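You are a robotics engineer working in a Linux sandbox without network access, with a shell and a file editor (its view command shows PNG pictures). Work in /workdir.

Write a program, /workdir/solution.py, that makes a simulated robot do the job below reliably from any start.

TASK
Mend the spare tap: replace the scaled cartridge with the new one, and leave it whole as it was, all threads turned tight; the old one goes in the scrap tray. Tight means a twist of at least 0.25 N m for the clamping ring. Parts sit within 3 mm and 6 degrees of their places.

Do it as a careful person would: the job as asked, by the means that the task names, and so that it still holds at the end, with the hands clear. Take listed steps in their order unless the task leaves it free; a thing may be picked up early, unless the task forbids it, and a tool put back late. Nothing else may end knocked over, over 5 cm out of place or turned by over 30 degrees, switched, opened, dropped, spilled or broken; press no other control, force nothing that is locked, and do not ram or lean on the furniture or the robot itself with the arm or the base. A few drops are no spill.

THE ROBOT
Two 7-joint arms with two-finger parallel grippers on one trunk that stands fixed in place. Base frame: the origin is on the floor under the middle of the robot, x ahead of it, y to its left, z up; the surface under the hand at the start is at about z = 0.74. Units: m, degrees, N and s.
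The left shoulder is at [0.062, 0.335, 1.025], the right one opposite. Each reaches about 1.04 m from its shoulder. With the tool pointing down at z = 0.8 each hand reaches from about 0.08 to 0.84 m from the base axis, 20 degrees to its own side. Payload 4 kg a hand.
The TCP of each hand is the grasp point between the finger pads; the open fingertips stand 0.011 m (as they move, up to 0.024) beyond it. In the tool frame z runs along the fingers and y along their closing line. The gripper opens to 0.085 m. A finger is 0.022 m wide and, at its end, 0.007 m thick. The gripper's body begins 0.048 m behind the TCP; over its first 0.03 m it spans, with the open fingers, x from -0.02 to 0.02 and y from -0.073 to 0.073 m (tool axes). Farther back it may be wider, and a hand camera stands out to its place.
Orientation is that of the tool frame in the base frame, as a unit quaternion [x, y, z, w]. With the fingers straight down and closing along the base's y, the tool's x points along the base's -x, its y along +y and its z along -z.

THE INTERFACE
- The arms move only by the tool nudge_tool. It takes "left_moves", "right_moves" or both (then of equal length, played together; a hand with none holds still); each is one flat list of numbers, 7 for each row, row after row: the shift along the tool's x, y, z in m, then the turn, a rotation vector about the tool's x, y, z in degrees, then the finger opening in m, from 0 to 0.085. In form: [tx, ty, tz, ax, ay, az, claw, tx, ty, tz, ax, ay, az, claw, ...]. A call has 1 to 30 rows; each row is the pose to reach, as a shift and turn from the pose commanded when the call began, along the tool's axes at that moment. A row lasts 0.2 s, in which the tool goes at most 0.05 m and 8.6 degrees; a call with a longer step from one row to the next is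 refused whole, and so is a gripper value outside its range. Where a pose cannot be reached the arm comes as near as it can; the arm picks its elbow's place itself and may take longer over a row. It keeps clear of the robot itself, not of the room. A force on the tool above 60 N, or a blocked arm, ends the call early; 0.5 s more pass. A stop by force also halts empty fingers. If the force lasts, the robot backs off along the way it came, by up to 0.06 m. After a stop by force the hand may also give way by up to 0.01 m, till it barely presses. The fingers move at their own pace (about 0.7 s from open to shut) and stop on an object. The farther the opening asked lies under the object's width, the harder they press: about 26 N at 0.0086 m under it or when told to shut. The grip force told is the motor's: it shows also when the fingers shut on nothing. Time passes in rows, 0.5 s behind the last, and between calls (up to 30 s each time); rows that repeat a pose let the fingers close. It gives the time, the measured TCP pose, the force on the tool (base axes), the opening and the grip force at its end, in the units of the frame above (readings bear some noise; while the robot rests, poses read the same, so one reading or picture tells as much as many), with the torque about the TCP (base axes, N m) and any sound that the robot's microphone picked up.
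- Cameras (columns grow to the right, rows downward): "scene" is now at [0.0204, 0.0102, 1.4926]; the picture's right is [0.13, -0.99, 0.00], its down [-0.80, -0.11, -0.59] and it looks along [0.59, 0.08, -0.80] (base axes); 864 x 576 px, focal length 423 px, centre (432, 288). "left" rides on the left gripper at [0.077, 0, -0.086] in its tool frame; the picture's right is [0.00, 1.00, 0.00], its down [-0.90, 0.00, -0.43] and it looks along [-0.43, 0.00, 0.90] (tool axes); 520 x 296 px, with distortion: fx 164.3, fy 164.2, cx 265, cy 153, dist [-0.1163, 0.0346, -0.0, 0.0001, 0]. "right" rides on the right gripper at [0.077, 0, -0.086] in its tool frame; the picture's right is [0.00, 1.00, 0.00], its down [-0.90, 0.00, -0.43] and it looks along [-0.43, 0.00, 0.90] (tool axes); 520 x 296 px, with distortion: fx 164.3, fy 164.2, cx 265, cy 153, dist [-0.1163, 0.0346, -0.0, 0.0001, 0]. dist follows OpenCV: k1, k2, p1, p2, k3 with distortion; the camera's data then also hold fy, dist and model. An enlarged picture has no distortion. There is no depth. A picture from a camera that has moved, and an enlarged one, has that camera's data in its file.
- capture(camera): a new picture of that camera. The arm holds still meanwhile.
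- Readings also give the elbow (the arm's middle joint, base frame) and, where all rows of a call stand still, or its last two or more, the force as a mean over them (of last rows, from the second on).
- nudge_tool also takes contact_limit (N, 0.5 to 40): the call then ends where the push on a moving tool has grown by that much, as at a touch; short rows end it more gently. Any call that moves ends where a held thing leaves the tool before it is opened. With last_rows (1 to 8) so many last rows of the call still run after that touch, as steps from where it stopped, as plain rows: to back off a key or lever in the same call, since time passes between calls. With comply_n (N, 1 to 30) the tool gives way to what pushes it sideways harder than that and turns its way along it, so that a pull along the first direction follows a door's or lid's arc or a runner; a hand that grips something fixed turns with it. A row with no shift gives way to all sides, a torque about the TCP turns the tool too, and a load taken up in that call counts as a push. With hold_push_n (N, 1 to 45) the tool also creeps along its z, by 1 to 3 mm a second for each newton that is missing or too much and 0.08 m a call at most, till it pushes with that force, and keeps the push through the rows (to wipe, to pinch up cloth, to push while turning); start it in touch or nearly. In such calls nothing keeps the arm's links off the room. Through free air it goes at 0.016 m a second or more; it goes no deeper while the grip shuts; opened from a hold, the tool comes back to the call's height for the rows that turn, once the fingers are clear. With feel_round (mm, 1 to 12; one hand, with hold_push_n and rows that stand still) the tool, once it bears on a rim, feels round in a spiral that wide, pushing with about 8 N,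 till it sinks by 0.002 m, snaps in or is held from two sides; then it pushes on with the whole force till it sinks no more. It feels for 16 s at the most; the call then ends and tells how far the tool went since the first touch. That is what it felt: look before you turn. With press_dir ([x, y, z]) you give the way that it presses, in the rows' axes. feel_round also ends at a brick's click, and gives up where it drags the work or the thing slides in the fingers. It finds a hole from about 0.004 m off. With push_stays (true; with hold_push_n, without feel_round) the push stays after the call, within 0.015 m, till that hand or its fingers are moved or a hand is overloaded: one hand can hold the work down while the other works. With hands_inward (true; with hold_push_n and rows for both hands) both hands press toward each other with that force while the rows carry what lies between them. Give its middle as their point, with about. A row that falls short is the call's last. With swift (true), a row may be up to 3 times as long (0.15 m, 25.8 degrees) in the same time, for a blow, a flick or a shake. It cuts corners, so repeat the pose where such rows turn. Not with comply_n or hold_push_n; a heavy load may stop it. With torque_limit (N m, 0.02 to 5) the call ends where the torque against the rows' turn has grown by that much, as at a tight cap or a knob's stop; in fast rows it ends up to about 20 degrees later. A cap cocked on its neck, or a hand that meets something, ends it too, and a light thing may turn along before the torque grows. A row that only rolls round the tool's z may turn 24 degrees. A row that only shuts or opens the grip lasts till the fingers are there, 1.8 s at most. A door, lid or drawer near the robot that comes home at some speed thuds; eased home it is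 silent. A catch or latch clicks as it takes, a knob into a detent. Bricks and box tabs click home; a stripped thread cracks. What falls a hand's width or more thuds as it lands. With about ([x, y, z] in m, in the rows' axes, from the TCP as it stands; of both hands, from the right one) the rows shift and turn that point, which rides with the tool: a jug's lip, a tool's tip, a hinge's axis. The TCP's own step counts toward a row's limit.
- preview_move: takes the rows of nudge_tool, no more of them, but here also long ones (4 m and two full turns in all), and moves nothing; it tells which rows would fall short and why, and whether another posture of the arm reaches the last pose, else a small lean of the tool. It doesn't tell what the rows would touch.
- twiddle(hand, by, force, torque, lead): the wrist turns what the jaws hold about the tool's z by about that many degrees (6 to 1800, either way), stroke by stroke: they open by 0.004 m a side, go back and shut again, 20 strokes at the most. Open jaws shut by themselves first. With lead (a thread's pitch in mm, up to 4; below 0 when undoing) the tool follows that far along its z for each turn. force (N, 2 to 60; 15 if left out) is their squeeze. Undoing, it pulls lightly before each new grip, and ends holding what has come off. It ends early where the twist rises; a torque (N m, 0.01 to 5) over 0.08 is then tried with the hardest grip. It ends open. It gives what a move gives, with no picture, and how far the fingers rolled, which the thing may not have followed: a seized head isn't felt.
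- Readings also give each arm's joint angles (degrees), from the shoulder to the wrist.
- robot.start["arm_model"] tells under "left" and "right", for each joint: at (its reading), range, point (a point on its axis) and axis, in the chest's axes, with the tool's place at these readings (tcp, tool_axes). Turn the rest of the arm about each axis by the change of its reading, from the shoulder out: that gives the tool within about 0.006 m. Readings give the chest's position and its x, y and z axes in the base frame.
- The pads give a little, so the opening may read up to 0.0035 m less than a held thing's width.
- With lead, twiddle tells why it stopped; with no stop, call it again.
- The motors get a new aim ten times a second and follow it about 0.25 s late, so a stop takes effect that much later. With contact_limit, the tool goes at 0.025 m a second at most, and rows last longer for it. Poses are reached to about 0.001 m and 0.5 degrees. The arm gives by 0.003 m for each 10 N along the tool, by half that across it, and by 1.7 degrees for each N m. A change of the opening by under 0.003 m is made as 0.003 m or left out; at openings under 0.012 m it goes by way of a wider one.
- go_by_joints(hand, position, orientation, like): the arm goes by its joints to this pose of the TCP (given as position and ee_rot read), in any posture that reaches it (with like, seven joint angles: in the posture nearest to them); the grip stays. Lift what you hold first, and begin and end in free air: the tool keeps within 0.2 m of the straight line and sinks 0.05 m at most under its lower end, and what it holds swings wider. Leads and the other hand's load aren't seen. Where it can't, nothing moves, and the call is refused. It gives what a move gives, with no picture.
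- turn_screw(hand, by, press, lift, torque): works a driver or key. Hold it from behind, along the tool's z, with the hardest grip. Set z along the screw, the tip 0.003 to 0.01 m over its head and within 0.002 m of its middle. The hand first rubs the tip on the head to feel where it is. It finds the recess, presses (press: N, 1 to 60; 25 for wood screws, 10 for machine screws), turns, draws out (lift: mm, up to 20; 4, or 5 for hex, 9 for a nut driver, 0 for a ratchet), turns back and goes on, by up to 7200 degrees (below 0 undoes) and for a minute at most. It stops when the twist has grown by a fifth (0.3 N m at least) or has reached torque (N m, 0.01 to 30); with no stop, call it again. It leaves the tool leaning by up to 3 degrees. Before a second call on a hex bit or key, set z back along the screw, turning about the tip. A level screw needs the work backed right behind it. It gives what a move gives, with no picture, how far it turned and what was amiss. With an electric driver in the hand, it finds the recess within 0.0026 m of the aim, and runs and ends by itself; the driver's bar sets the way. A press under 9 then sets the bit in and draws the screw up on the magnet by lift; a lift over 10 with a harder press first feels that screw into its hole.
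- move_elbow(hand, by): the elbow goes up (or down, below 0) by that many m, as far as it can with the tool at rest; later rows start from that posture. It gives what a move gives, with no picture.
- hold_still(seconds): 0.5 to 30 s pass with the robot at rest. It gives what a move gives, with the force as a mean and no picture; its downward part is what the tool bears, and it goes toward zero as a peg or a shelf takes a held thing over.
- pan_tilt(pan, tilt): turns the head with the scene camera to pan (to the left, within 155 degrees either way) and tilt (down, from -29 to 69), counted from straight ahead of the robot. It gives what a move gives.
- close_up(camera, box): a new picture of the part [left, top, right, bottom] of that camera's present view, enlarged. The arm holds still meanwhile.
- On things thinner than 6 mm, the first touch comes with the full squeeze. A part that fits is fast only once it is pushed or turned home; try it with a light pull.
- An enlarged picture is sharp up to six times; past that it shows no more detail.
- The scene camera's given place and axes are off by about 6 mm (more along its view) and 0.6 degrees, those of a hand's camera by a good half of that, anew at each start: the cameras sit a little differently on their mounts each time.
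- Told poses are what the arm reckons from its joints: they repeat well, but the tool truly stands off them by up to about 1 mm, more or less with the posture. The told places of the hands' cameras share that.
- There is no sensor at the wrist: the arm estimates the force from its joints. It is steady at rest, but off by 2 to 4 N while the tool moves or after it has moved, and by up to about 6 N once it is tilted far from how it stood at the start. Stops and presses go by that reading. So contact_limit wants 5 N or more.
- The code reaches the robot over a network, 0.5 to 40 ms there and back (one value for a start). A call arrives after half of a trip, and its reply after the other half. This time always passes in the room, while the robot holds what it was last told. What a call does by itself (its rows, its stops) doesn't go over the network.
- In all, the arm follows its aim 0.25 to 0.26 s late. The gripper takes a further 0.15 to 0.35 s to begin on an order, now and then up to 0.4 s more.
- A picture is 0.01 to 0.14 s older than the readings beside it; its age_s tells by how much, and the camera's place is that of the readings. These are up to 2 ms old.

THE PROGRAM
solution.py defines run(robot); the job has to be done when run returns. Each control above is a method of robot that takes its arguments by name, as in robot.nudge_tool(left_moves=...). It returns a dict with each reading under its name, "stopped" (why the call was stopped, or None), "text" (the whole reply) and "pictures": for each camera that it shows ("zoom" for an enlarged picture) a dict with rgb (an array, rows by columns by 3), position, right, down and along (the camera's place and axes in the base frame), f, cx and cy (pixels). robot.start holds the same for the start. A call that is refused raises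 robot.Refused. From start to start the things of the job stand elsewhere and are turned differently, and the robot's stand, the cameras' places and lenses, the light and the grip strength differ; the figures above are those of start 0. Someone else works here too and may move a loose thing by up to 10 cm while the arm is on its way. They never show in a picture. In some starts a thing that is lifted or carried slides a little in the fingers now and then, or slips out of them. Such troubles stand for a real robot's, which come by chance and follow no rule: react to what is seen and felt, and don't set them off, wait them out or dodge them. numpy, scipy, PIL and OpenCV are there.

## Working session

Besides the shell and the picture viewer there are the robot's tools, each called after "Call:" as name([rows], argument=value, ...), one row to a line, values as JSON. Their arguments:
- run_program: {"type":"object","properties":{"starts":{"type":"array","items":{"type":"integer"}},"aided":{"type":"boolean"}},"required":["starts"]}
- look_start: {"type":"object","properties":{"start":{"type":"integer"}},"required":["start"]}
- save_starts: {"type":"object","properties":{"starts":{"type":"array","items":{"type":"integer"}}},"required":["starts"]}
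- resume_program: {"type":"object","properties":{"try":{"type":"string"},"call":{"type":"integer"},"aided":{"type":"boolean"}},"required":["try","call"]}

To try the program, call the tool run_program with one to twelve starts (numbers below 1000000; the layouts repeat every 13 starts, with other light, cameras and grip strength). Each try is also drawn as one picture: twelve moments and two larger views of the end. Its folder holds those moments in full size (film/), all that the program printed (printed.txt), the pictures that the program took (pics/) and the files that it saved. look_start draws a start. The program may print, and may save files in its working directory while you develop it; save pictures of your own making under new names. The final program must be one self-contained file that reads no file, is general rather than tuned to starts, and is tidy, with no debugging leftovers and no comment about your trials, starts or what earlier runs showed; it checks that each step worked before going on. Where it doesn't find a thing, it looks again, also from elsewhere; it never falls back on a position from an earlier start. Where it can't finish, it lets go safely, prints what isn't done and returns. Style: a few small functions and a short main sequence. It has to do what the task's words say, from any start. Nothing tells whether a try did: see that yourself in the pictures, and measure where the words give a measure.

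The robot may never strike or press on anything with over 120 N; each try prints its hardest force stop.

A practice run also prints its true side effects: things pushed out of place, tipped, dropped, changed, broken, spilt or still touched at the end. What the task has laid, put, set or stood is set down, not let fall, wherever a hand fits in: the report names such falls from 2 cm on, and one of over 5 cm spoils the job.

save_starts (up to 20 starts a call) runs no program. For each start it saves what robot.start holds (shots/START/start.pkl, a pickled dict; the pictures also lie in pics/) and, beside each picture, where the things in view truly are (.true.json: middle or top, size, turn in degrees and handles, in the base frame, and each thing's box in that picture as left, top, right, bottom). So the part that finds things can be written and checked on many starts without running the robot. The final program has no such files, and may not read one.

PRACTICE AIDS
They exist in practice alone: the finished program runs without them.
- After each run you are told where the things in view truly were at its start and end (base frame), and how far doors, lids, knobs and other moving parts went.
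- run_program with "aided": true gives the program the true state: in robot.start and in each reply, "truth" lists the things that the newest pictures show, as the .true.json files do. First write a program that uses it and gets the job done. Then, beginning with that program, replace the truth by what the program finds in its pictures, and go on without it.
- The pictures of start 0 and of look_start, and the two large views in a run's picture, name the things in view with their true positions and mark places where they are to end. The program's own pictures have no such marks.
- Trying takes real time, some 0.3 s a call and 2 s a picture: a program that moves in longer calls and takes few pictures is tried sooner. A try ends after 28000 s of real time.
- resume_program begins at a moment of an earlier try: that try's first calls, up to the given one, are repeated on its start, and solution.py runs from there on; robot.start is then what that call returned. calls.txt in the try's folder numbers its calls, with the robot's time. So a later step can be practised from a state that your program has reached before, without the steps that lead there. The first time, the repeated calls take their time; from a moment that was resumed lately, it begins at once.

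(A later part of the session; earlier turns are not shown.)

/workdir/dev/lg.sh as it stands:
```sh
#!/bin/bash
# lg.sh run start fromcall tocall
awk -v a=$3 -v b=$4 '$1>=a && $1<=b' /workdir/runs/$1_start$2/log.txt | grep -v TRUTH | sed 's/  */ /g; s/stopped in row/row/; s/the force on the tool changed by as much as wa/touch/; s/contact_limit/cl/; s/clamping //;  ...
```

Call:
run_program(starts=[40,42,43,45,46,47], aided=true)

```text
start 40: the program ran to its end; ended at 969 s after 516 calls; force stops 0; side effects: tap old was dropped, not set down; tap new was dropped, not set down; tap handle was dropped, not set down; tap ring was dropped, not set down; picture: runs/025_start40/film.png
truly, at the start (base frame, m): new cartridge middle [0.416, 0.019, 0.756], turned -92.0 degrees; domed shroud middle [0.593, 0.06, 0.878], turned 0.0 degrees; mixer lever middle [0.593, 0.027, 0.905], turned 0.0 degrees; tap scrap top [0.558, 0.23, 0.752], turned -90.0 degrees; scrap tray middle [0.558, 0.23, 0.76], turned -90.0 degrees; spare tap middle [0.593, 0.027, 0.812], turned 0.0 degrees; red work board middle [0.613, 0.035, 0.744], turned -90.0 degrees
truly, at the end (base frame, m): new cartridge middle [0.526, 0.157, 0.783], turned 152.0 degrees; clamping ring middle [0.411, 0.216, 0.747], turned -108.0 degrees; domed shroud middle [0.545, 0.233, 0.765], turned 145.0 degrees; mixer lever middle [0.412, 0.099, 0.753], turned -180.0 degrees; scaled cartridge middle [0.76, 0.012, 0.759], turned 0.0 degrees; tap scrap top [0.558, 0.231, 0.752], turned -90.0 degrees; spare tap middle [0.593, 0.026, 0.812], turned 0.0 degrees; red work board middle [0.613, 0.035, 0.744], turned -90.0 degrees; scrap tray middle [0.558, 0.231, 0.76], turned -90.0 degrees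; spare tap leaflet middle [0.869, -0.019, 0.873], turned -90.0 degrees
Trying again: the new cartridge slipped out of the hand.
  36   66.0 MISHAP the new cartridge slipped out of the hand
  82  154.6 DROPPED lever [0.399, 0.068, 0.753] yaw 16.0 tilt 0
  93  167.0 READY lever after 12 s at [0.3993 0.069  0.7526] tilt 0; true [0.399, 0.068, 0.753] yaw 16.0 tilt 0
 104  193.5 DROPPED lever [0.391, -0.286, 0.757] yaw 82.0 tilt 90
 148  274.2 READY lever after 81 s at [0.3946 0.0533 0.7526] tilt 0; true [0.395, 0.052, 0.753] yaw 82.0 tilt 0
 170  319.8 DROPPED shroud [0.497, 0.117, 0.761] yaw 51.0 tilt 0
 181  332.3 READY shroud after 12 s at [0.4981 0.1173 0.7612] tilt 0; true [0.497, 0.117, 0.761] yaw 51.0 tilt 0
 192  362.5 DROPPED shroud [0.529, 0.25, 0.765] yaw 146.0 tilt 180
 210  398.4 FAILED shroud: there is no free place for the shroud; true [0.545, 0.234, 0.805] yaw 146.0 tilt 180
 257  486.5 DROPPED clamping ring [0.366, 0.184, 0.747] yaw -78.0 tilt 0
 412  755.0 FAILED clamping ring: the clamping ring could not be stood up; true [0.411, 0.216, 0.747] yaw -108.0 tilt 0
 424  776.8 DROPPED scaled cartridge [0.76, 0.012, 0.759] yaw 0.0 tilt 90
 492  918.4 FAILED scaled cartridge: no hand can get at the scaled cartridge; true [0.76, 0.012, 0.759] yaw 0.0 tilt 90
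 505  949.3 DROPPED new cartridge [0.526, 0.157, 0.783] yaw 152.0 tilt 0
 516  962.1 READY new cartridge after 13 s at [0.5257 0.158  0.7832] tilt 0; true [0.526, 0.157, 0.783] yaw 152.0 tilt 0
 516  962.1 END real 895

start 42: the program ran to its end; ended at 2263 s after 1082 calls; force stops 0; side effects: tap shroud on the floor; tap ring was dropped, not set down; tap old was dropped, not set down; tap handle was dropped, not set down; tap new was dropped, not set down; picture: runs/025_start42/film.png
truly, at the start (base frame, m): new cartridge middle [0.542, -0.283, 0.783], turned 144.0 degrees; domed shroud middle [0.643, -0.04, 0.878], turned 0.0 degrees; mixer lever middle [0.643, -0.073, 0.905], turned 0.0 degrees; tap scrap top [0.608, 0.13, 0.752], turned -90.0 degrees; scrap tray middle [0.608, 0.13, 0.76], turned -90.0 degrees; spare tap middle [0.643, -0.073, 0.812], turned 0.0 degrees
truly, at the end (base frame, m): new cartridge middle [0.46, -0.089, 0.79], turned 86.0 degrees; clamping ring middle [0.468, -0.088, 0.747], turned 92.0 degrees; domed shroud middle [0.602, -0.942, 0.013], turned -92.0 degrees; mixer lever middle [0.451, 0.033, 0.753], turned -164.0 degrees; scaled cartridge middle [0.378, -0.089, 0.758], turned 171.0 degrees; tap scrap top [0.608, 0.13, 0.752], turned -90.0 degrees; spare tap middle [0.643, -0.073, 0.812], turned 0.0 degrees; scrap tray middle [0.608, 0.13, 0.76], turned -90.0 degrees; red work board middle [0.663, -0.065, 0.744], turned -90.0 degrees
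71  367.9 DROPPED shroud [0.6, -0.101, 0.789] yaw -1.0 tilt 0
 204  428.9 READY shroud after 61 s at [ 0.4591 -0.0888  0.754 ] tilt 0; true [0.459, -0.089, 0.753] yaw -61.0 tilt 0
 215  451.5 DROPPED shroud [0.602, -0.942, 0.013] yaw -92.0 tilt 180
Trying again: the shroud is not where it was.
 307  740.5 MISHAP the shroud is not where it was
Trying again: the shroud is not where it was.
 343  810.7 MISHAP the shroud is not where it was
Trying again: the shroud is not where it was.
 392  905.3 MISHAP the shroud is not where it was
Trying again: the shroud is not where it was.
 428  976.0 MISHAP the shroud is not where it was
Trying again: the shroud is not where it was.
 478 1074.7 MISHAP the shroud is not where it was
Trying again: the shroud is not where it was.
 514 1146.8 MISHAP the shroud is not where it was
 515 1146.8 FAILED shroud: it went wrong too often; true [0.602, -0.942, 0.013] yaw -92.0 tilt 180
 569 1242.5 DROPPED clamping ring [0.622, 0.016, 0.783] yaw 97.0 tilt 0
 604 1305.6 READY clamping ring after 63 s at [ 0.4585 -0.0889  0.748 ] tilt 0; true [0.458, -0.089, 0.747] yaw 96.0 tilt 0
Trying again: the clamping ring is not where it was.
 607 1312.0 MISHAP the clamping ring is not where it was
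Trying again: the clamping ring is not where it was.
 621 1335.6 MISHAP the clamping ring is not where it was
Trying again: the clamping ring is not where it was.
 635 1359.2 MISHAP the clamping ring is not where it was
Trying again: the clamping ring is not where it was.
 649 1383.1 MISHAP the clamping ring is not where it was
Trying again: the clamping ring is not where it was.
 663 1406.6 MISHAP the clamping ring is not where it was
Trying again: the clamping ring is not where it was.
 677 1430.5 MISHAP the clamping ring is not where it was
 678 1430.5 FAILED clamping ring: it went wrong too often; true [0.458, -0.089, 0.747] yaw 96.0 tilt 0
 692 1452.1 DROPPED scaled cartridge [0.583, 0.003, 0.794] yaw 53.0 tilt 90
 777 1603.3 READY scaled cartridge after 151 s at [0.4159 0.1816 0.776 ] tilt 0; true [0.413, 0.181, 0.775] yaw -18.0 tilt 0
 788 1626.5 DROPPED scaled cartridge [0.48, 0.06, 0.757] yaw -155.0 tilt 90
 987 2108.9 FAILED scaled cartridge: the scaled cartridge was not found; true [0.459, -0.095, 0.771] yaw 0.0 tilt 90
1001 2139.1 DROPPED new cartridge [0.484, -0.039, 0.758] yaw 96.0 tilt 90
1082 2261.6 READY new cartridge after 122 s at [ 0.4603 -0.0892  0.776 ] tilt 0; true [0.46, -0.089, 0.79] yaw 86.0 tilt 0
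1082 2261.6 END real 2283

start 43: the program ran to its end; ended at 1466 s after 691 calls; force stops 0; side effects: tap handle was dropped, not set down; tap old was dropped, not set down; tap new was dropped, not set down; tap ring was dropped, not set down; picture: runs/025_start43/film.png
truly, at the start (base frame, m): new cartridge middle [0.402, -0.011, 0.759], turned 101.0 degrees; domed shroud middle [0.593, 0.06, 0.878], turned 0.0 degrees; mixer lever middle [0.593, 0.027, 0.905], turned 0.0 degrees; tap scrap top [0.558, 0.23, 0.752], turned -90.0 degrees; scrap tray middle [0.558, 0.23, 0.76], turned -90.0 degrees
truly, at the end (base frame, m): new cartridge middle [0.55, 0.153, 0.783], turned -31.0 degrees; clamping ring middle [0.41, 0.121, 0.747], turned 57.0 degrees; domed shroud middle [0.41, 0.032, 0.753], turned 28.0 degrees; mixer lever middle [0.757, -0.157, 0.76], turned -127.0 degrees; scaled cartridge middle [0.56, 0.238, 0.787], turned 114.0 degrees; tap scrap top [0.559, 0.237, 0.752], turned -89.0 degrees; spare tap middle [0.593, 0.026, 0.812], turned 0.0 degrees; red work board middle [0.613, 0.035, 0.744], turned -90.0 degrees; scrap tray middle [0.559, 0.237, 0.76], turned -89.0 degrees; spare tap leaflet middle [0.885, 0.082, 0.873], turned -88.0 degrees
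  62  118.2 DROPPED lever [0.545, -0.111, 0.761] yaw -19.0 tilt 0
  95  176.3 READY lever after 58 s at [0.4093 0.0611 0.7534] tilt 0; true [0.41, 0.06, 0.753] yaw 0.0 tilt 0
 106  203.2 DROPPED lever [0.757, -0.156, 0.76] yaw -127.0 tilt 90
 118  223.2 FAILED lever: no hand can get at the lever; true [0.757, -0.156, 0.76] yaw -127.0 tilt 90
 133  278.2 DROPPED shroud [0.593, 0.06, 0.879] yaw 3.0 tilt 0
 191  419.6 READY shroud after 141 s at [0.5935 0.061  0.8782] tilt 1; true [0.593, 0.06, 0.879] yaw 3.0 tilt 0
 203  449.1 DROPPED shroud [0.58, 0.057, 0.893] yaw -5.0 tilt 40
 286  644.9 READY shroud after 196 s at [0.4101 0.0331 0.754 ] tilt 0; true [0.41, 0.033, 0.753] yaw 29.0 tilt 0
 345  751.5 DROPPED clamping ring [0.562, 0.166, 0.769] yaw -150.0 tilt 139
Trying again: the fingers missed the clamping ring.
 369  791.8 MISHAP the fingers missed the clamping ring
Trying again: the fingers missed the clamping ring.
 388  832.7 MISHAP the fingers missed the clamping ring
 425  904.7 READY clamping ring after 153 s at [0.4096 0.1215 0.748 ] tilt 0; true [0.41, 0.121, 0.747] yaw -7.0 tilt 180
 436  926.1 DROPPED clamping ring [0.55, 0.102, 0.783] yaw -2.0 tilt 180
 469  982.7 READY clamping ring after 57 s at [0.4101 0.1223 0.748 ] tilt 0; true None yaw None tilt None
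 491 1019.2 DROPPED scaled cartridge [0.535, 0.121, 0.811] yaw 0.0 tilt 0
 512 1064.2 READY scaled cartridge after 45 s at [0.5366 0.1222 0.811 ] tilt 0; true [0.535, 0.121, 0.811] yaw 0.0 tilt 0
 524 1095.5 DROPPED scaled cartridge [0.442, -0.007, 0.758] yaw -68.0 tilt 90
 654 1404.9 READY scaled cartridge after 309 s at [0.3601 0.1803 0.776 ] tilt 0; true [0.36, 0.18, 0.775] yaw 116.0 tilt 0
 680 1446.3 DROPPED new cartridge [0.55, 0.153, 0.783] yaw -31.0 tilt 0
 691 1458.9 READY new cartridge after 13 s at [0.5495 0.1533 0.784 ] tilt 0; true [0.55, 0.153, 0.783] yaw -31.0 tilt 0
 691 1458.9 END real 1383

start 45: the program ran to its end; ended at 1494 s after 823 calls; force stops 0; side effects: tap handle was dropped, not set down; tap old was dropped, not set down; tap ring was dropped, not set down; picture: runs/025_start45/film.png
truly, at the start (base frame, m): new cartridge middle [0.503, -0.302, 0.783], turned -9.0 degrees; domed shroud middle [0.593, -0.09, 0.878], turned 0.0 degrees; mixer lever middle [0.593, -0.123, 0.905], turned 0.0 degrees; tap scrap top [0.558, 0.08, 0.752], turned -90.0 degrees; scrap tray middle [0.558, 0.08, 0.76], turned -90.0 degrees; spare tap middle [0.593, -0.123, 0.812], turned 0.0 degrees; red work board middle [0.613, -0.115, 0.744], turned -90.0 degrees
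truly, at the end (base frame, m): new cartridge middle [0.503, -0.302, 0.783], turned -9.0 degrees; clamping ring middle [0.411, 0.094, 0.747], turned -164.0 degrees; domed shroud middle [0.411, -0.147, 0.753], turned 108.0 degrees; mixer lever middle [0.41, -0.024, 0.753], turned 180.0 degrees; scaled cartridge middle [0.56, 0.08, 0.787], turned 55.0 degrees; tap scrap top [0.558, 0.08, 0.752], turned -90.0 degrees; spare tap middle [0.593, -0.124, 0.812], turned 0.0 degrees; red work board middle [0.613, -0.115, 0.744], turned -90.0 degrees; scrap tray middle [0.558, 0.08, 0.76], turned -90.0 degrees
  48   79.2 DROPPED lever [0.546, -0.167, 0.789] yaw 2.0 tilt 0
  82  158.0 READY lever after 79 s at [ 0.412  -0.1463  0.7542] tilt 0; true [0.411, -0.147, 0.753] yaw 0.0 tilt 0
  93  182.1 DROPPED lever [0.279, -0.232, 0.753] yaw -166.0 tilt 180
Trying again: the lever slipped out of the hand.
 123  240.0 MISHAP the lever slipped out of the hand
 286  552.0 READY lever after 370 s at [0.379  0.016  0.7542] tilt 0; true [0.377, 0.017, 0.753] yaw -120.0 tilt 0
 308  594.9 DROPPED shroud [0.596, -0.089, 0.885] yaw -1.0 tilt 15
 359  684.9 READY shroud after 90 s at [ 0.4115 -0.1484  0.7548] tilt 0; true [0.41, -0.147, 0.753] yaw 23.0 tilt 0
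 370  707.4 DROPPED shroud [0.58, -0.092, 0.893] yaw 17.0 tilt 40
 422  796.4 READY shroud after 89 s at [ 0.4123 -0.147   0.7548] tilt 0; true [0.411, -0.146, 0.753] yaw 107.0 tilt 0
 489  912.1 DROPPED clamping ring [0.581, -0.267, 0.755] yaw 96.0 tilt 180
 500  924.3 READY clamping ring after 12 s at [ 0.5826 -0.2647  0.7568] tilt 0; true [0.581, -0.267, 0.755] yaw 96.0 tilt 180
 511  947.2 DROPPED clamping ring [0.474, -0.01, 0.754] yaw 157.0 tilt 162
 568 1056.9 READY clamping ring after 110 s at [0.3558 0.1245 0.7488] tilt 0; true [0.355, 0.125, 0.747] yaw -163.0 tilt 0
 590 1094.8 DROPPED scaled cartridge [0.437, -0.091, 0.759] yaw -73.0 tilt 90
 665 1240.2 READY scaled cartridge after 145 s at [0.3613 0.1562 0.7768] tilt 0; true [0.36, 0.154, 0.775] yaw 61.0 tilt 0
 676 1264.0 DROPPED scaled cartridge [0.535, -0.096, 0.811] yaw 55.0 tilt 0
 687 1277.0 READY scaled cartridge after 13 s at [ 0.5353 -0.0951  0.8118] tilt 0; true [0.535, -0.096, 0.811] yaw 55.0 tilt 0
Trying again: the new cartridge is not where it was.
 705 1308.7 MISHAP the new cartridge is not where it was
Trying again: the new cartridge is not where it was.
 728 1345.6 MISHAP the new cartridge is not where it was
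Trying again: the new cartridge is not where it was.
 751 1382.2 MISHAP the new cartridge is not where it was
Trying again: the new cartridge is not where it was.
 774 1418.7 MISHAP the new cartridge is not where it was
Trying again: the new cartridge is not where it was.
 797 1455.6 MISHAP the new cartridge is not where it was
Trying again: the new cartridge is not where it was.
 820 1492.0 MISHAP the new cartridge is not where it was
 821 1492.0 FAILED new cartridge: it went wrong too often; true [0.503, -0.302, 0.783] yaw -9.0 tilt 0
 823 1494.4 END real 1395

start 46: the program ran to its end; ended at 1663 s after 807 calls; force stops 0; side effects: tap old was dropped, not set down; tap handle was dropped, not set down; tap new was dropped, not set down; tap ring was dropped, not set down; picture: runs/025_start46/film.png
truly, at the start (base frame, m): new cartridge middle [0.543, -0.159, 0.783], turned 144.0 degrees; domed shroud middle [0.643, 0.01, 0.878], turned 0.0 degrees; mixer lever middle [0.643, -0.023, 0.905], turned 0.0 degrees; tap scrap top [0.608, 0.18, 0.752], turned -90.0 degrees
truly, at the end (base frame, m): new cartridge middle [0.461, 0.106, 0.775], turned -135.0 degrees; clamping ring middle [0.461, -0.071, 0.747], turned -129.0 degrees; domed shroud middle [0.432, 0.01, 0.753], turned -7.0 degrees; mixer lever middle [0.561, -0.107, 0.761], turned 6.0 degrees; scaled cartridge middle [0.473, -0.004, 0.758], turned 139.0 degrees; tap scrap top [0.608, 0.18, 0.752], turned -90.0 degrees; spare tap middle [0.643, -0.024, 0.812], turned 0.0 degrees; scrap tray middle [0.608, 0.18, 0.76], turned -90.0 degrees; red work board middle [0.663, -0.015, 0.744], turned -90.0 degrees
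  40   78.3 DROPPED lever [0.422, 0.005, 0.753] yaw -33.0 tilt 0
  51   90.8 READY lever after 12 s at [0.4213 0.0051 0.7532] tilt 0; true [0.422, 0.005, 0.753] yaw -33.0 tilt 0
  62  117.8 DROPPED lever [0.562, -0.106, 0.761] yaw 6.0 tilt 180
  82  144.1 FAILED lever: no hand can get at the lever; true [0.562, -0.106, 0.761] yaw 6.0 tilt 180
  98  204.0 DROPPED shroud [0.639, 0.011, 0.887] yaw -3.0 tilt 16
 179  360.8 READY shroud after 157 s at [0.4609 0.0133 0.7538] tilt 0; true [0.461, 0.015, 0.753] yaw -12.0 tilt 0
 190  383.9 DROPPED shroud [0.657, 0.105, 0.773] yaw -8.0 tilt 29
 224  454.1 READY shroud after 70 s at [0.4612 0.014  0.7538] tilt 0; true [0.461, 0.015, 0.753] yaw -72.0 tilt 0
 277  561.9 DROPPED clamping ring [0.615, -0.15, 0.755] yaw 178.0 tilt 180
Trying again: the fingers missed the clamping ring.
 304  608.5 MISHAP the fingers missed the clamping ring
 348  689.3 READY clamping ring after 127 s at [ 0.4608 -0.0759  0.7478] tilt 0; true [0.462, -0.075, 0.747] yaw -153.0 tilt 180
 359  711.8 DROPPED clamping ring [0.493, 0.03, 0.747] yaw -128.0 tilt 180
 423  816.1 READY clamping ring after 104 s at [ 0.4601 -0.0768  0.7478] tilt 0; true [0.461, -0.076, 0.747] yaw -101.0 tilt 180
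 445  857.0 DROPPED scaled cartridge [0.462, -0.133, 0.758] yaw 145.0 tilt 90
 498  935.6 READY scaled cartridge after 79 s at [ 0.4624 -0.1652  0.7758] tilt 0; true [0.46, -0.165, 0.775] yaw -105.0 tilt 0
 510  963.6 DROPPED scaled cartridge [0.473, -0.004, 0.758] yaw 139.0 tilt 90
 695 1434.5 FAILED scaled cartridge: the scaled cartridge was not found; true [0.473, -0.004, 0.758] yaw 139.0 tilt 90
Trying again: the new cartridge is not where it was.
 700 1448.0 MISHAP the new cartridge is not where it was
 745 1545.5 DROPPED new cartridge [0.466, -0.114, 0.757] yaw -67.0 tilt 90
 807 1660.9 READY new cartridge after 115 s at [0.4605 0.1035 0.7758] tilt 0; true [0.461, 0.106, 0.775] yaw -135.0 tilt 0
 807 1660.9 END real 1627

start 47: the program ran to its end; ended at 1655 s after 759 calls; force stops 0; side effects: tap new was dropped, not set down; tap ring was dropped, not set down; tap old was dropped, not set down; picture: runs/025_start47/film.png
truly, at the start (base frame, m): new cartridge middle [0.611, -0.227, 0.783], turned -87.0 degrees; domed shroud middle [0.643, 0.01, 0.878], turned 0.0 degrees; mixer lever middle [0.643, -0.023, 0.905], turned 0.0 degrees; tap scrap top [0.608, 0.18, 0.752], turned -90.0 degrees; scrap tray middle [0.608, 0.18, 0.76], turned -90.0 degrees
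truly, at the end (base frame, m): new cartridge middle [0.412, -0.013, 0.775], turned 29.0 degrees; clamping ring middle [0.461, 0.227, 0.747], turned -32.0 degrees; domed shroud middle [0.461, -0.103, 0.753], turned 22.0 degrees; mixer lever middle [0.456, 0.107, 0.753], turned -10.0 degrees; scaled cartridge middle [0.608, 0.183, 0.787], turned -4.0 degrees; tap scrap top [0.608, 0.184, 0.752], turned -92.0 degrees; spare tap middle [0.643, -0.024, 0.812], turned 0.0 degrees; red work board middle [0.663, -0.015, 0.744], turned -90.0 degrees; scrap tray middle [0.608, 0.184, 0.76], turned -92.0 degrees
  62  121.4 DROPPED lever [0.646, -0.023, 0.906] yaw 6.0 tilt 0
  82  159.5 READY lever after 38 s at [ 0.6456 -0.0216  0.9072] tilt 3; true [0.646, -0.023, 0.906] yaw 6.0 tilt 0
  93  183.9 DROPPED lever [0.643, -0.024, 0.898] yaw 0.0 tilt 33
 160  409.2 READY lever after 225 s at [0.4409 0.0642 0.7516] tilt 5; true [0.439, 0.063, 0.753] yaw -59.0 tilt 0
 184  457.1 DROPPED shroud [0.729, -0.114, 0.761] yaw -39.0 tilt 180
 288  688.0 READY shroud after 231 s at [ 0.4615 -0.1045  0.7538] tilt 0; true [0.461, -0.104, 0.753] yaw 54.0 tilt 0
Trying again: the shroud is not where it was.
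 291  694.9 MISHAP the shroud is not where it was
 313  741.6 DROPPED shroud [0.558, -0.016, 0.771] yaw 133.0 tilt 139
 370  847.7 READY shroud after 106 s at [ 0.3962 -0.1063  0.7538] tilt 0; true [0.395, -0.107, 0.753] yaw 20.0 tilt 0
 429  960.1 DROPPED clamping ring [0.64, 0.008, 0.886] yaw -114.0 tilt 21
 471 1043.5 READY clamping ring after 83 s at [ 0.4612 -0.1928  0.7478] tilt 0; true [0.461, -0.194, 0.747] yaw -117.0 tilt 0
 482 1068.2 DROPPED clamping ring [0.594, 0.099, 0.755] yaw 110.0 tilt 180
 493 1081.7 READY clamping ring after 14 s at [0.5942 0.1007 0.7558] tilt 0; true [0.594, 0.099, 0.755] yaw 110.0 tilt 180
 516 1132.7 DROPPED scaled cartridge [0.473, 0.025, 0.756] yaw -96.0 tilt 90
 588 1276.1 READY scaled cartridge after 143 s at [ 0.4645 -0.1924  0.7758] tilt 0; true [0.46, -0.195, 0.775] yaw 8.0 tilt 0
 600 1305.2 DROPPED scaled cartridge [0.555, -0.136, 0.765] yaw -173.0 tilt 90
 697 1532.9 READY scaled cartridge after 228 s at [ 0.4621 -0.1919  0.7758] tilt 0; true [0.46, -0.193, 0.775] yaw 0.0 tilt 0
 723 1581.7 DROPPED new cartridge [0.564, 0.116, 0.772] yaw -92.0 tilt 77
 759 1652.9 READY new cartridge after 71 s at [ 0.4123 -0.0119  0.7758] tilt 0; true [0.412, -0.013, 0.775] yaw 29.0 tilt 0
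 759 1652.9 END real 1753
```

```bash
cd /workdir/dev; W=190 ./lg.sh 025 45 700 730 | grep -E "FIT|FOUND|MISH|LUG"; W=190 ./lg.sh 025 46 697 712 | grep -E "FIT|FOUND|MISH|LUG";  W=190 ./lg.sh 025 42 600 621 | grep -E "FIT|FOUND|MISH|LUG"; W=190 ./lg.sh 025 47 286 292 | grep -E "FIT|FOUND|MISH|LUG"; cat multi.py
```

```text
 702 1302.7 FIT 236 scaled match=0.58 col=1.00 p=[0.5601 0.0802 0.7533] h=52.6 tilt=0.1 TRUE [0.56, 0.08, 0.787] yaw 55.0 tilt 0 err=[0.1 0.2 1.8]
 702 1302.7 FIT 237 scaled match=0.64 col=1.00 p=[0.5607 0.0799 0.7528] h=52.8 tilt=0.9 TRUE [0.56, 0.08, 0.787] yaw 55.0 tilt 0 err=[0.4 0.1 1.2]
 705 1308.7 FIT 238 new match=0.63 col=0.38 p=[ 0.5037 -0.3018 0.7493] h=78.0 tilt=0.0 TRUE [0.503, -0.302, 0.783] yaw -9.0 tilt 0 err=[0.7 1.6 1.8]
 705 1308.7 MISHAP the new is not where it was
 716 1325.7 FOUND new views 3 at [ 0.5818 -0.5326 0.7563] match 0.00 TRUE [0.503, -0.302, 0.783] tilt 0
 725 1338.0 FIT 239 new match=0.56 col=0.73 p=[ 0.5035 -0.3023 0.7493] h=-8.1 tilt=0.0 TRUE [0.503, -0.302, 0.783] yaw -9.0 tilt 0 err=[ 1.9 -0.3 1.8]
 725 1338.0 FIT 240 new match=0.58 col=0.74 p=[ 0.5038 -0.3027 0.7494] h=-15.2 tilt=0.7 TRUE [0.503, -0.302, 0.783] yaw -9.0 tilt 0 err=[ 1.9 -0.5 1.8]
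 725 1338.0 FIT 241 new match=0.16 col=0.00 p=[ 0.5088 -0.2917 0.7587] h=61.1 tilt=90.0 TRUE [0.503, -0.302, 0.783] yaw -9.0 tilt 0 err=[ -5.6 -17.7 -22.8]
 725 1338.0 FOUND new views 3 at [ 0.5039 -0.301 0.7663] match 0.56 [ 0.5049 -0.3025 0.7848] tilt 0 TRUE [0.503, -0.302, 0.783] tilt 0
 725 1338.0 FIT 242 new match=0.57 col=0.74 p=[ 0.5035 -0.3023 0.7493] h=-14.8 tilt=0.0 TRUE [0.503, -0.302, 0.783] yaw -9.0 tilt 0 err=[ 1.8 -0.3 1.8]
 725 1338.0 LUG [0.35, 0.04, 0.06, 0.0] heading 75.2 TRUE -9.0-90
 728 1345.6 FIT 243 new match=0.62 col=0.38 p=[ 0.5037 -0.3017 0.7493] h=78.3 tilt=0.0 TRUE [0.503, -0.302, 0.783] yaw -9.0 tilt 0 err=[0.7 1.7 1.8]
 728 1345.6 MISHAP the new is not where it was
 700 1448.0 FIT 257 new match=0.11 col=0.00 p=[ 0.5512 -0.1548 0.7483] h=54.2 tilt=0.0 TRUE [0.437, -0.272, 0.775] yaw 147.0 tilt 0 err=[114.2 117.4 8.8]
 700 1448.0 MISHAP the new is not where it was
 711 1465.0 FIT 258 new match=0.51 col=0.81 p=[ 0.4362 -0.2731 0.7403] h=-14.7 tilt=0.0 TRUE [0.437, -0.272, 0.775] yaw 147.0 tilt 0 err=[ 0.6 -1.1 0.8]
 711 1465.0 FIT 259 new match=0.58 col=0.82 p=[ 0.4361 -0.2737 0.7386] h=-25.4 tilt=0.3 TRUE [0.437, -0.272, 0.775] yaw 147.0 tilt 0 err=[-0.1 -1.6 -0.9]
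 711 1465.0 FIT 260 new match=0.11 col=0.11 p=[ 0.4341 -0.2563 0.7577] h=95.3 tilt=90.0 TRUE [0.437, -0.272, 0.775] yaw 147.0 tilt 0 err=[ -1.2 -19.1 -15.8]
 711 1465.0 FOUND new views 3 at [ 0.4388 -0.2679 0.7553] match 0.53 [ 0.4376 -0.2734 0.7758] tilt 0 TRUE [0.437, -0.272, 0.775] tilt 0
 711 1465.0 FIT 261 new match=0.52 col=0.81 p=[ 0.4362 -0.2731 0.7403] h=56.1 tilt=0.0 TRUE [0.437, -0.272, 0.775] yaw 147.0 tilt 0 err=[-0.8 -0.8 0.8]
 711 1465.0 LUG [0.74, 0.0, 0.15, 0.0] heading 56.1 TRUE 147.0-90
 603 1305.6 FIT 300 ring match=0.65 col=0.67 p=[ 0.4585 -0.0889 0.7405] h=-0.1 tilt=0.0 TRUE [0.458, -0.089, 0.747] yaw 96.0 tilt 0 err=[0.5 0.1 1. ]
 603 1305.6 FIT 301 ring match=0.75 col=0.67 p=[ 0.4589 -0.0898 0.7386] h=0.2 tilt=1.8 TRUE [0.458, -0.089, 0.747] yaw 96.0 tilt 0 err=[ 0.9 -0.6 -0.9]
 603 1305.6 FIT 302 ring match=0.14 col=0.55 p=[ 0.4435 -0.0717 0.7636] h=135.0 tilt=90.0 TRUE [0.458, -0.089, 0.747] yaw 96.0 tilt 0 err=[-9.2 12. 16.6]
 603 1305.6 FIT 303 ring match=0.40 col=0.67 p=[ 0.4588 -0.089 0.7555] h=-179.9 tilt=180.0 TRUE [0.458, -0.089, 0.747] yaw 96.0 tilt 0 err=[ 0.8 -0. 1. ]
 603 1305.6 FIT 304 ring match=0.49 col=0.67 p=[ 0.4588 -0.0891 0.754 ] h=-179.8 tilt=177.2 TRUE [0.458, -0.089, 0.747] yaw 96.0 tilt 0 err=[ 1. -0.4 -0.5]
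 603 1305.6 FOUND ring views 3 at [ 0.4533 -0.0796 0.7555] match 0.70 [ 0.4585 -0.0889 0.748 ] tilt 0 TRUE [0.458, -0.089, 0.747] tilt 0
 607 1312.0 FIT 305 ring match=0.53 col=0.28 p=[ 0.4591 -0.0887 0.7405] h=0.1 tilt=0.0 TRUE [0.458, -0.089, 0.747] yaw 96.0 tilt 0 err=[1.1 0.3 1. ]
 607 1312.0 MISHAP the ring is not where it was
 618 1329.2 FIT 306 ring match=0.62 col=0.67 p=[ 0.4585 -0.0888 0.7405] h=0.7 tilt=0.0 TRUE [0.458, -0.089, 0.747] yaw 96.0 tilt 0 err=[0.5 0.2 1. ]
 618 1329.2 FIT 307 ring match=0.75 col=0.67 p=[ 0.4591 -0.0898 0.7382] h=0.5 tilt=1.7 TRUE [0.458, -0.089, 0.747] yaw 96.0 tilt 0 err=[ 1. -0.6 -1.3]
 618 1329.2 FIT 308 ring match=0.15 col=0.57 p=[ 0.443 -0.0715 0.7636] h=137.3 tilt=90.0 TRUE [0.458, -0.089, 0.747] yaw 96.0 tilt 0 err=[-9.5 12.4 16.6]
 618 1329.2 FIT 309 ring match=0.38 col=0.69 p=[ 0.4588 -0.089 0.7555] h=-179.9 tilt=180.0 TRUE [0.458, -0.089, 0.747] yaw 96.0 tilt 0 err=[ 0.8 -0. 1. ]
 618 1329.2 FIT 310 ring match=0.49 col=0.67 p=[ 0.4589 -0.0892 0.7536] h=-179.7 tilt=177.3 TRUE [0.458, -0.089, 0.747] yaw 96.0 tilt 0 err=[ 1.1 -0.5 -0.9]
 618 1329.2 FOUND ring views 3 at [ 0.4533 -0.0796 0.7555] match 0.70 [ 0.4585 -0.0888 0.748 ] tilt 0 TRUE [0.458, -0.089, 0.747] tilt 0
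 621 1335.6 FIT 311 ring match=0.51 col=0.21 p=[ 0.4588 -0.0884 0.7405] h=0.5 tilt=0.0 TRUE [0.458, -0.089, 0.747] yaw 96.0 tilt 0 err=[0.8 0.6 1. ]
 621 1335.6 MISHAP the ring is not where it was
 287 688.0 FIT 113 shroud match=0.47 col=1.00 p=[ 0.4615 -0.1045 0.7403] h=0.5 tilt=0.0 TRUE [0.461, -0.104, 0.753] yaw 54.0 tilt 0 err=[ 0.5 -0.5 0.8]
 287 688.0 FIT 114 shroud match=0.51 col=1.00 p=[ 0.4624 -0.1031 0.7387] h=0.3 tilt=1.8 TRUE [0.461, -0.104, 0.753] yaw 54.0 tilt 0 err=[ 1.1 0.9 -1. ]
 287 688.0 FIT 115 shroud match=0.17 col=1.00 p=[ 0.4518 -0.1099 0.7667] h=-147.6 tilt=90.0 TRUE [0.461, -0.104, 0.753] yaw 54.0 tilt 0 err=[-1.2 -0.8 13.7]
 287 688.0 FIT 116 shroud match=0.16 col=1.00 p=[ 0.4523 -0.1054 0.7698] h=33.8 tilt=99.9 TRUE [0.461, -0.104, 0.753] yaw 54.0 tilt 0 err=[-0.7 3.5 15.1]
 287 688.0 FIT 117 shroud match=0.29 col=1.00 p=[ 0.4607 -0.1044 0.7673] h=-176.6 tilt=180.0 TRUE [0.461, -0.104, 0.753] yaw 54.0 tilt 0 err=[-0.3 -0.4 0.8]
 287 688.0 FIT 118 shroud match=0.31 col=1.00 p=[ 0.4601 -0.1036 0.7681] h=-177.5 tilt=169.3 TRUE [0.461, -0.104, 0.753] yaw 54.0 tilt 0 err=[-2.4 -0.5 3.1]
 287 688.0 FOUND shroud views 3 at [ 0.455 -0.093 0.7553] match 0.47 [ 0.4615 -0.1045 0.7538] tilt 0 TRUE [0.461, -0.104, 0.753] tilt 0
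 291 694.9 FIT 119 shroud match=0.02 col=1.00 p=[ 0.4504 -0.1118 0.7403] h=0.8 tilt=0.0 TRUE [0.396, -0.151, 0.753] yaw 52.0 tilt 0 err=[54.4 39.2 0.8]
 291 694.9 MISHAP the shroud is not where it was
"""multi.py run:start:fit[b|e] ... : overlays of logged fits from several runs (b bare, e edges)"""
from vis import *
ims = []; g = None
for a in sys.argv[1:]:
    r, s, k = a.split(":"); run = rundir(f"{r}:{s}"); mode = k[-1]; f = fits(run)[int(k.rstrip("be"))]
    im = cv2.imread(picfile(run, f["call"] - 1))
    z = 520 / im.shape[1] if im.shape[1] / im.shape[0] > 520 / 360 else 360 / im.shape[0]
    z *= float(os.environ.get("Z", 1))
    raw = im; im = cv2.resize(im, None, fx=z, fy=z, interpolation=cv2.INTER_CUBIC)
    if mode == "e":
        g = g or full(); e = cv2.resize(np.abs(g["edges_of"](raw[..., ::-1])).astype(np.float32), im.shape[1::-1], interpolation=cv2.INTER_NEAREST)[..., None]
        im = (im * (1 - e) + np.array([255, 0, 255]) * e).astype(np.uint8)
    for p in [] if mode in "be" else (f["px"] + 0.5 + 0.5j) * z - 0.5 - 0.5j:
        cv2.circle(im, (int(p.real * 16), int(p.imag * 16)), 10, (0, 255, 0), -1, cv2.LINE_AA, 4)
    cv2.putText(im, f"{a} {f['name']} {f['match']:.2f}", (4, 16), 0, 0.5, (0, 255, 255), 1, cv2.LINE_AA)
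    ims.append(im)
sheet(ims, int(os.environ.get("C", 2 if len(ims) <= 4 else 3)))
```

```bash
cd /workdir/dev && export OMP_NUM_THREADS=1; python3 multi.py 025:45:238b 025:45:242 025:42:305b 025:42:311b 025:42:300b 025:46:261; grep LUG ../runs/025_start45/log.txt | head -3; grep -h LUG ../runs/02[0-2]_start*/log.txt | cut -c13-100 | sort | uniq | head -40
```

```text
  36   58.0 LUG [0.35, 0.01, 0.02, 0.0] heading 74.8 TRUE -9.0-90
 725 1338.0 LUG [0.35, 0.04, 0.06, 0.0] heading 75.2 TRUE -9.0-90
 748 1375.0 LUG [0.38, 0.0, 0.11, 0.0] heading 75.7 TRUE -9.0-90
LUG [0.53, 0.0, 0.0, 0.0] heading -131.9 TRUE -40.0-90
LUG [0.66, 0.0, 0.0, 0.0] heading -128.8 TRUE -40.0-90
LUG [0.69, 0.0, 0.0, 0.0] heading 168.5 TRUE -102.0-90
LUG [0.7, 0.0, 0.0, 0.0] heading -90.4 TRUE 3.0-90
LUG [0.7, 0.0, 0.0, 0.0] heading -98.3 TRUE -9.0-90
LUG [0.77, 0.0, 0.0, 0.0] heading 80.3 TRUE 171.0-90
LUG [0.93, 0.0, 0.0, 0.0] heading -14.3 TRUE 75.0-90
LUG [0.93, 0.0, 0.0, 0.0] heading 53.7 TRUE 144.0-90
LUG [0.96, 0.0, 0.0, 0.0] heading -71.6 TRUE 21.0-90
LUG [0.97, 0.0, 0.0, 0.0] heading 110.9 TRUE -159.0-90
LUG [0.98, 0.0, 0.0, 0.0] heading 54.1 TRUE 144.0-90
LUG [0.99, 0.0, 0.0, 0.0] heading 110.7 TRUE -159.0-90
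LUG [0.99, 0.0, 0.0, 0.0] heading 141.3 TRUE -128.0-90
LUG [0.99, 0.0, 0.0, 0.0] heading 54.3 TRUE 144.0-90
LUG [1.0, 0.0, 0.0, 0.0] heading -103.7 TRUE -12.0-90
LUG [1.0, 0.0, 0.0, 0.0] heading -104.6 TRUE -13.0-90
LUG [1.0, 0.0, 0.0, 0.0] heading -6.4 TRUE 83.0-90
LUG [1.0, 0.0, 0.0, 0.0] heading -63.3 TRUE 26.0-90
LUG [1.0, 0.0, 0.0, 0.0] heading -69.1 TRUE 23.0-90
LUG [1.0, 0.0, 0.0, 0.0] heading -7.2 TRUE 83.0-90
LUG [1.0, 0.0, 0.0, 0.0] heading 114.7 TRUE -155.0-90
LUG [1.0, 0.0, 0.0, 0.0] heading 53.7 TRUE 144.0-90
LUG [1.0, 0.0, 0.0, 0.0] heading 54.1 TRUE 144.0-90
LUG [1.0, 0.0, 0.0, 0.0] heading 54.3 TRUE 144.0-90
LUG [1.0, 0.0, 0.0, 0.0] heading 54.4 TRUE 144.0-90
LUG [1.0, 0.0, 0.0, 0.0] heading 59.7 TRUE 150.0-90
LUG [1.0, 1.0, 1.0, 0.0] heading -1.2 TRUE None-90
LUG [1.0, 1.0, 1.0, 0.0] heading 173.0 TRUE -6.0-90
LUG [1.0, 1.0, 1.0, 0.0] heading 2.7 TRUE None-90
LUG [1.0, 1.0, 1.0, 0.37] heading -9.7 TRUE None-90
LUG [1.0, 1.0, 1.0, 1.0] heading -18.7 TRUE None-90
LUG [1.0, 1.0, 1.0, 1.0] heading -60.4 TRUE None-90
```

View /tmp/m.png

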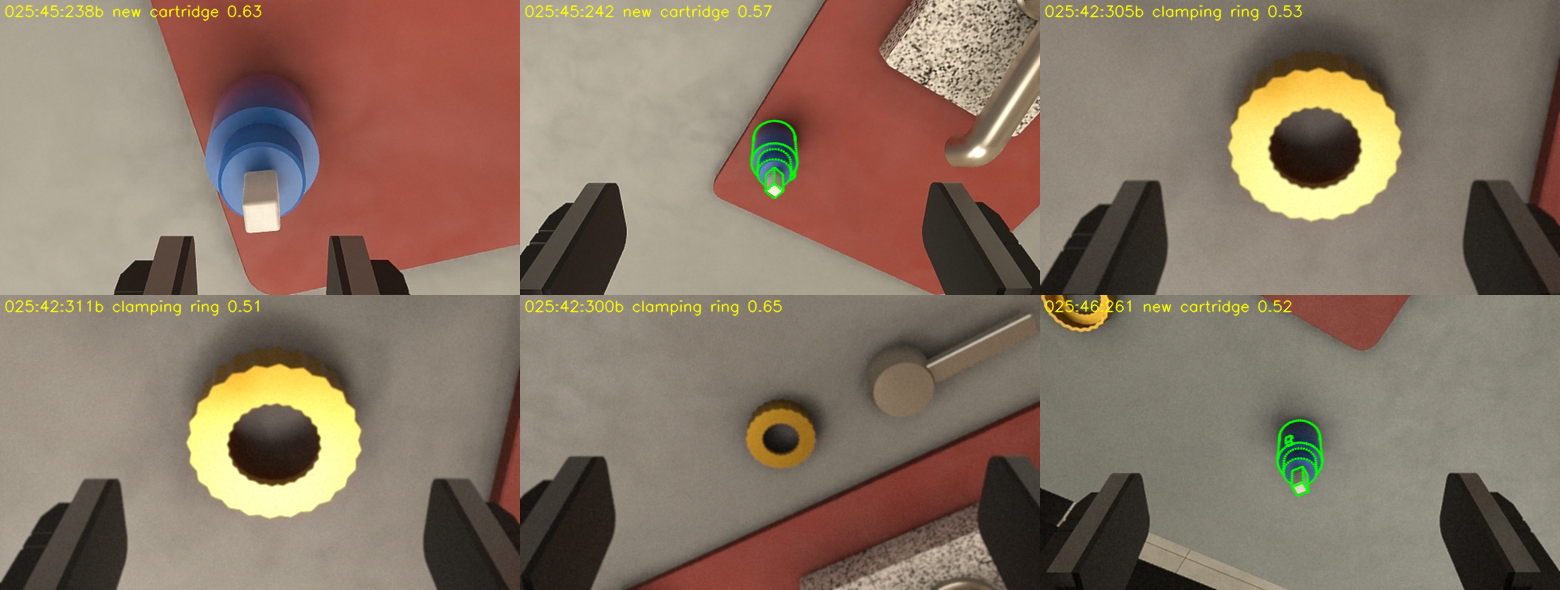

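```bash
cd /workdir && grep -n "lug" /tmp/src_022/*.py | head -20; grep -n "def lug_forward" -A22 /tmp/src_022/*.py | cut -d- -f3- ; grep -n "def view\b\|def look_over\|def view_\|def examine" -A22 /tmp/src_022/*.py | cut -d- -f3- | head -60
```

```text
/tmp/src_022/a_geom.py:5:x along its lug, arm or spout.
/tmp/src_022/f_find.py:144:    """Check a find from close by and from one side, and tell which way a standing cartridge's lug points."""
/tmp/src_022/f_find.py:158:        lug = grid((0.019, 0.0195), (-0.001, 0, 0.001)) + (0, 0, 0.036)
/tmp/src_022/f_find.py:159:        m = max((m @ pose(heading=h) for h in range(0, 360, 90)), key=lambda n: picture.colour(thing.colour, apply(n, lug)).mean())
/tmp/src_022/f_find.py:160:        log_lug(job, picture, thing, m, lug)  #dev
/tmp/src_022/z_dev.py:49:def log_lug(job, picture, thing, m, lug):
/tmp/src_022/z_dev.py:50:    log(f"LUG {[round(float(picture.colour(thing.colour, apply(m @ pose(heading=h), lug)).mean()), 2) for h in range(0, 360, 90)]} heading {heading_of(m):.1f} TRUE {STATE['truth'].get(thing.name, {}).get('yaw')}-90")
```

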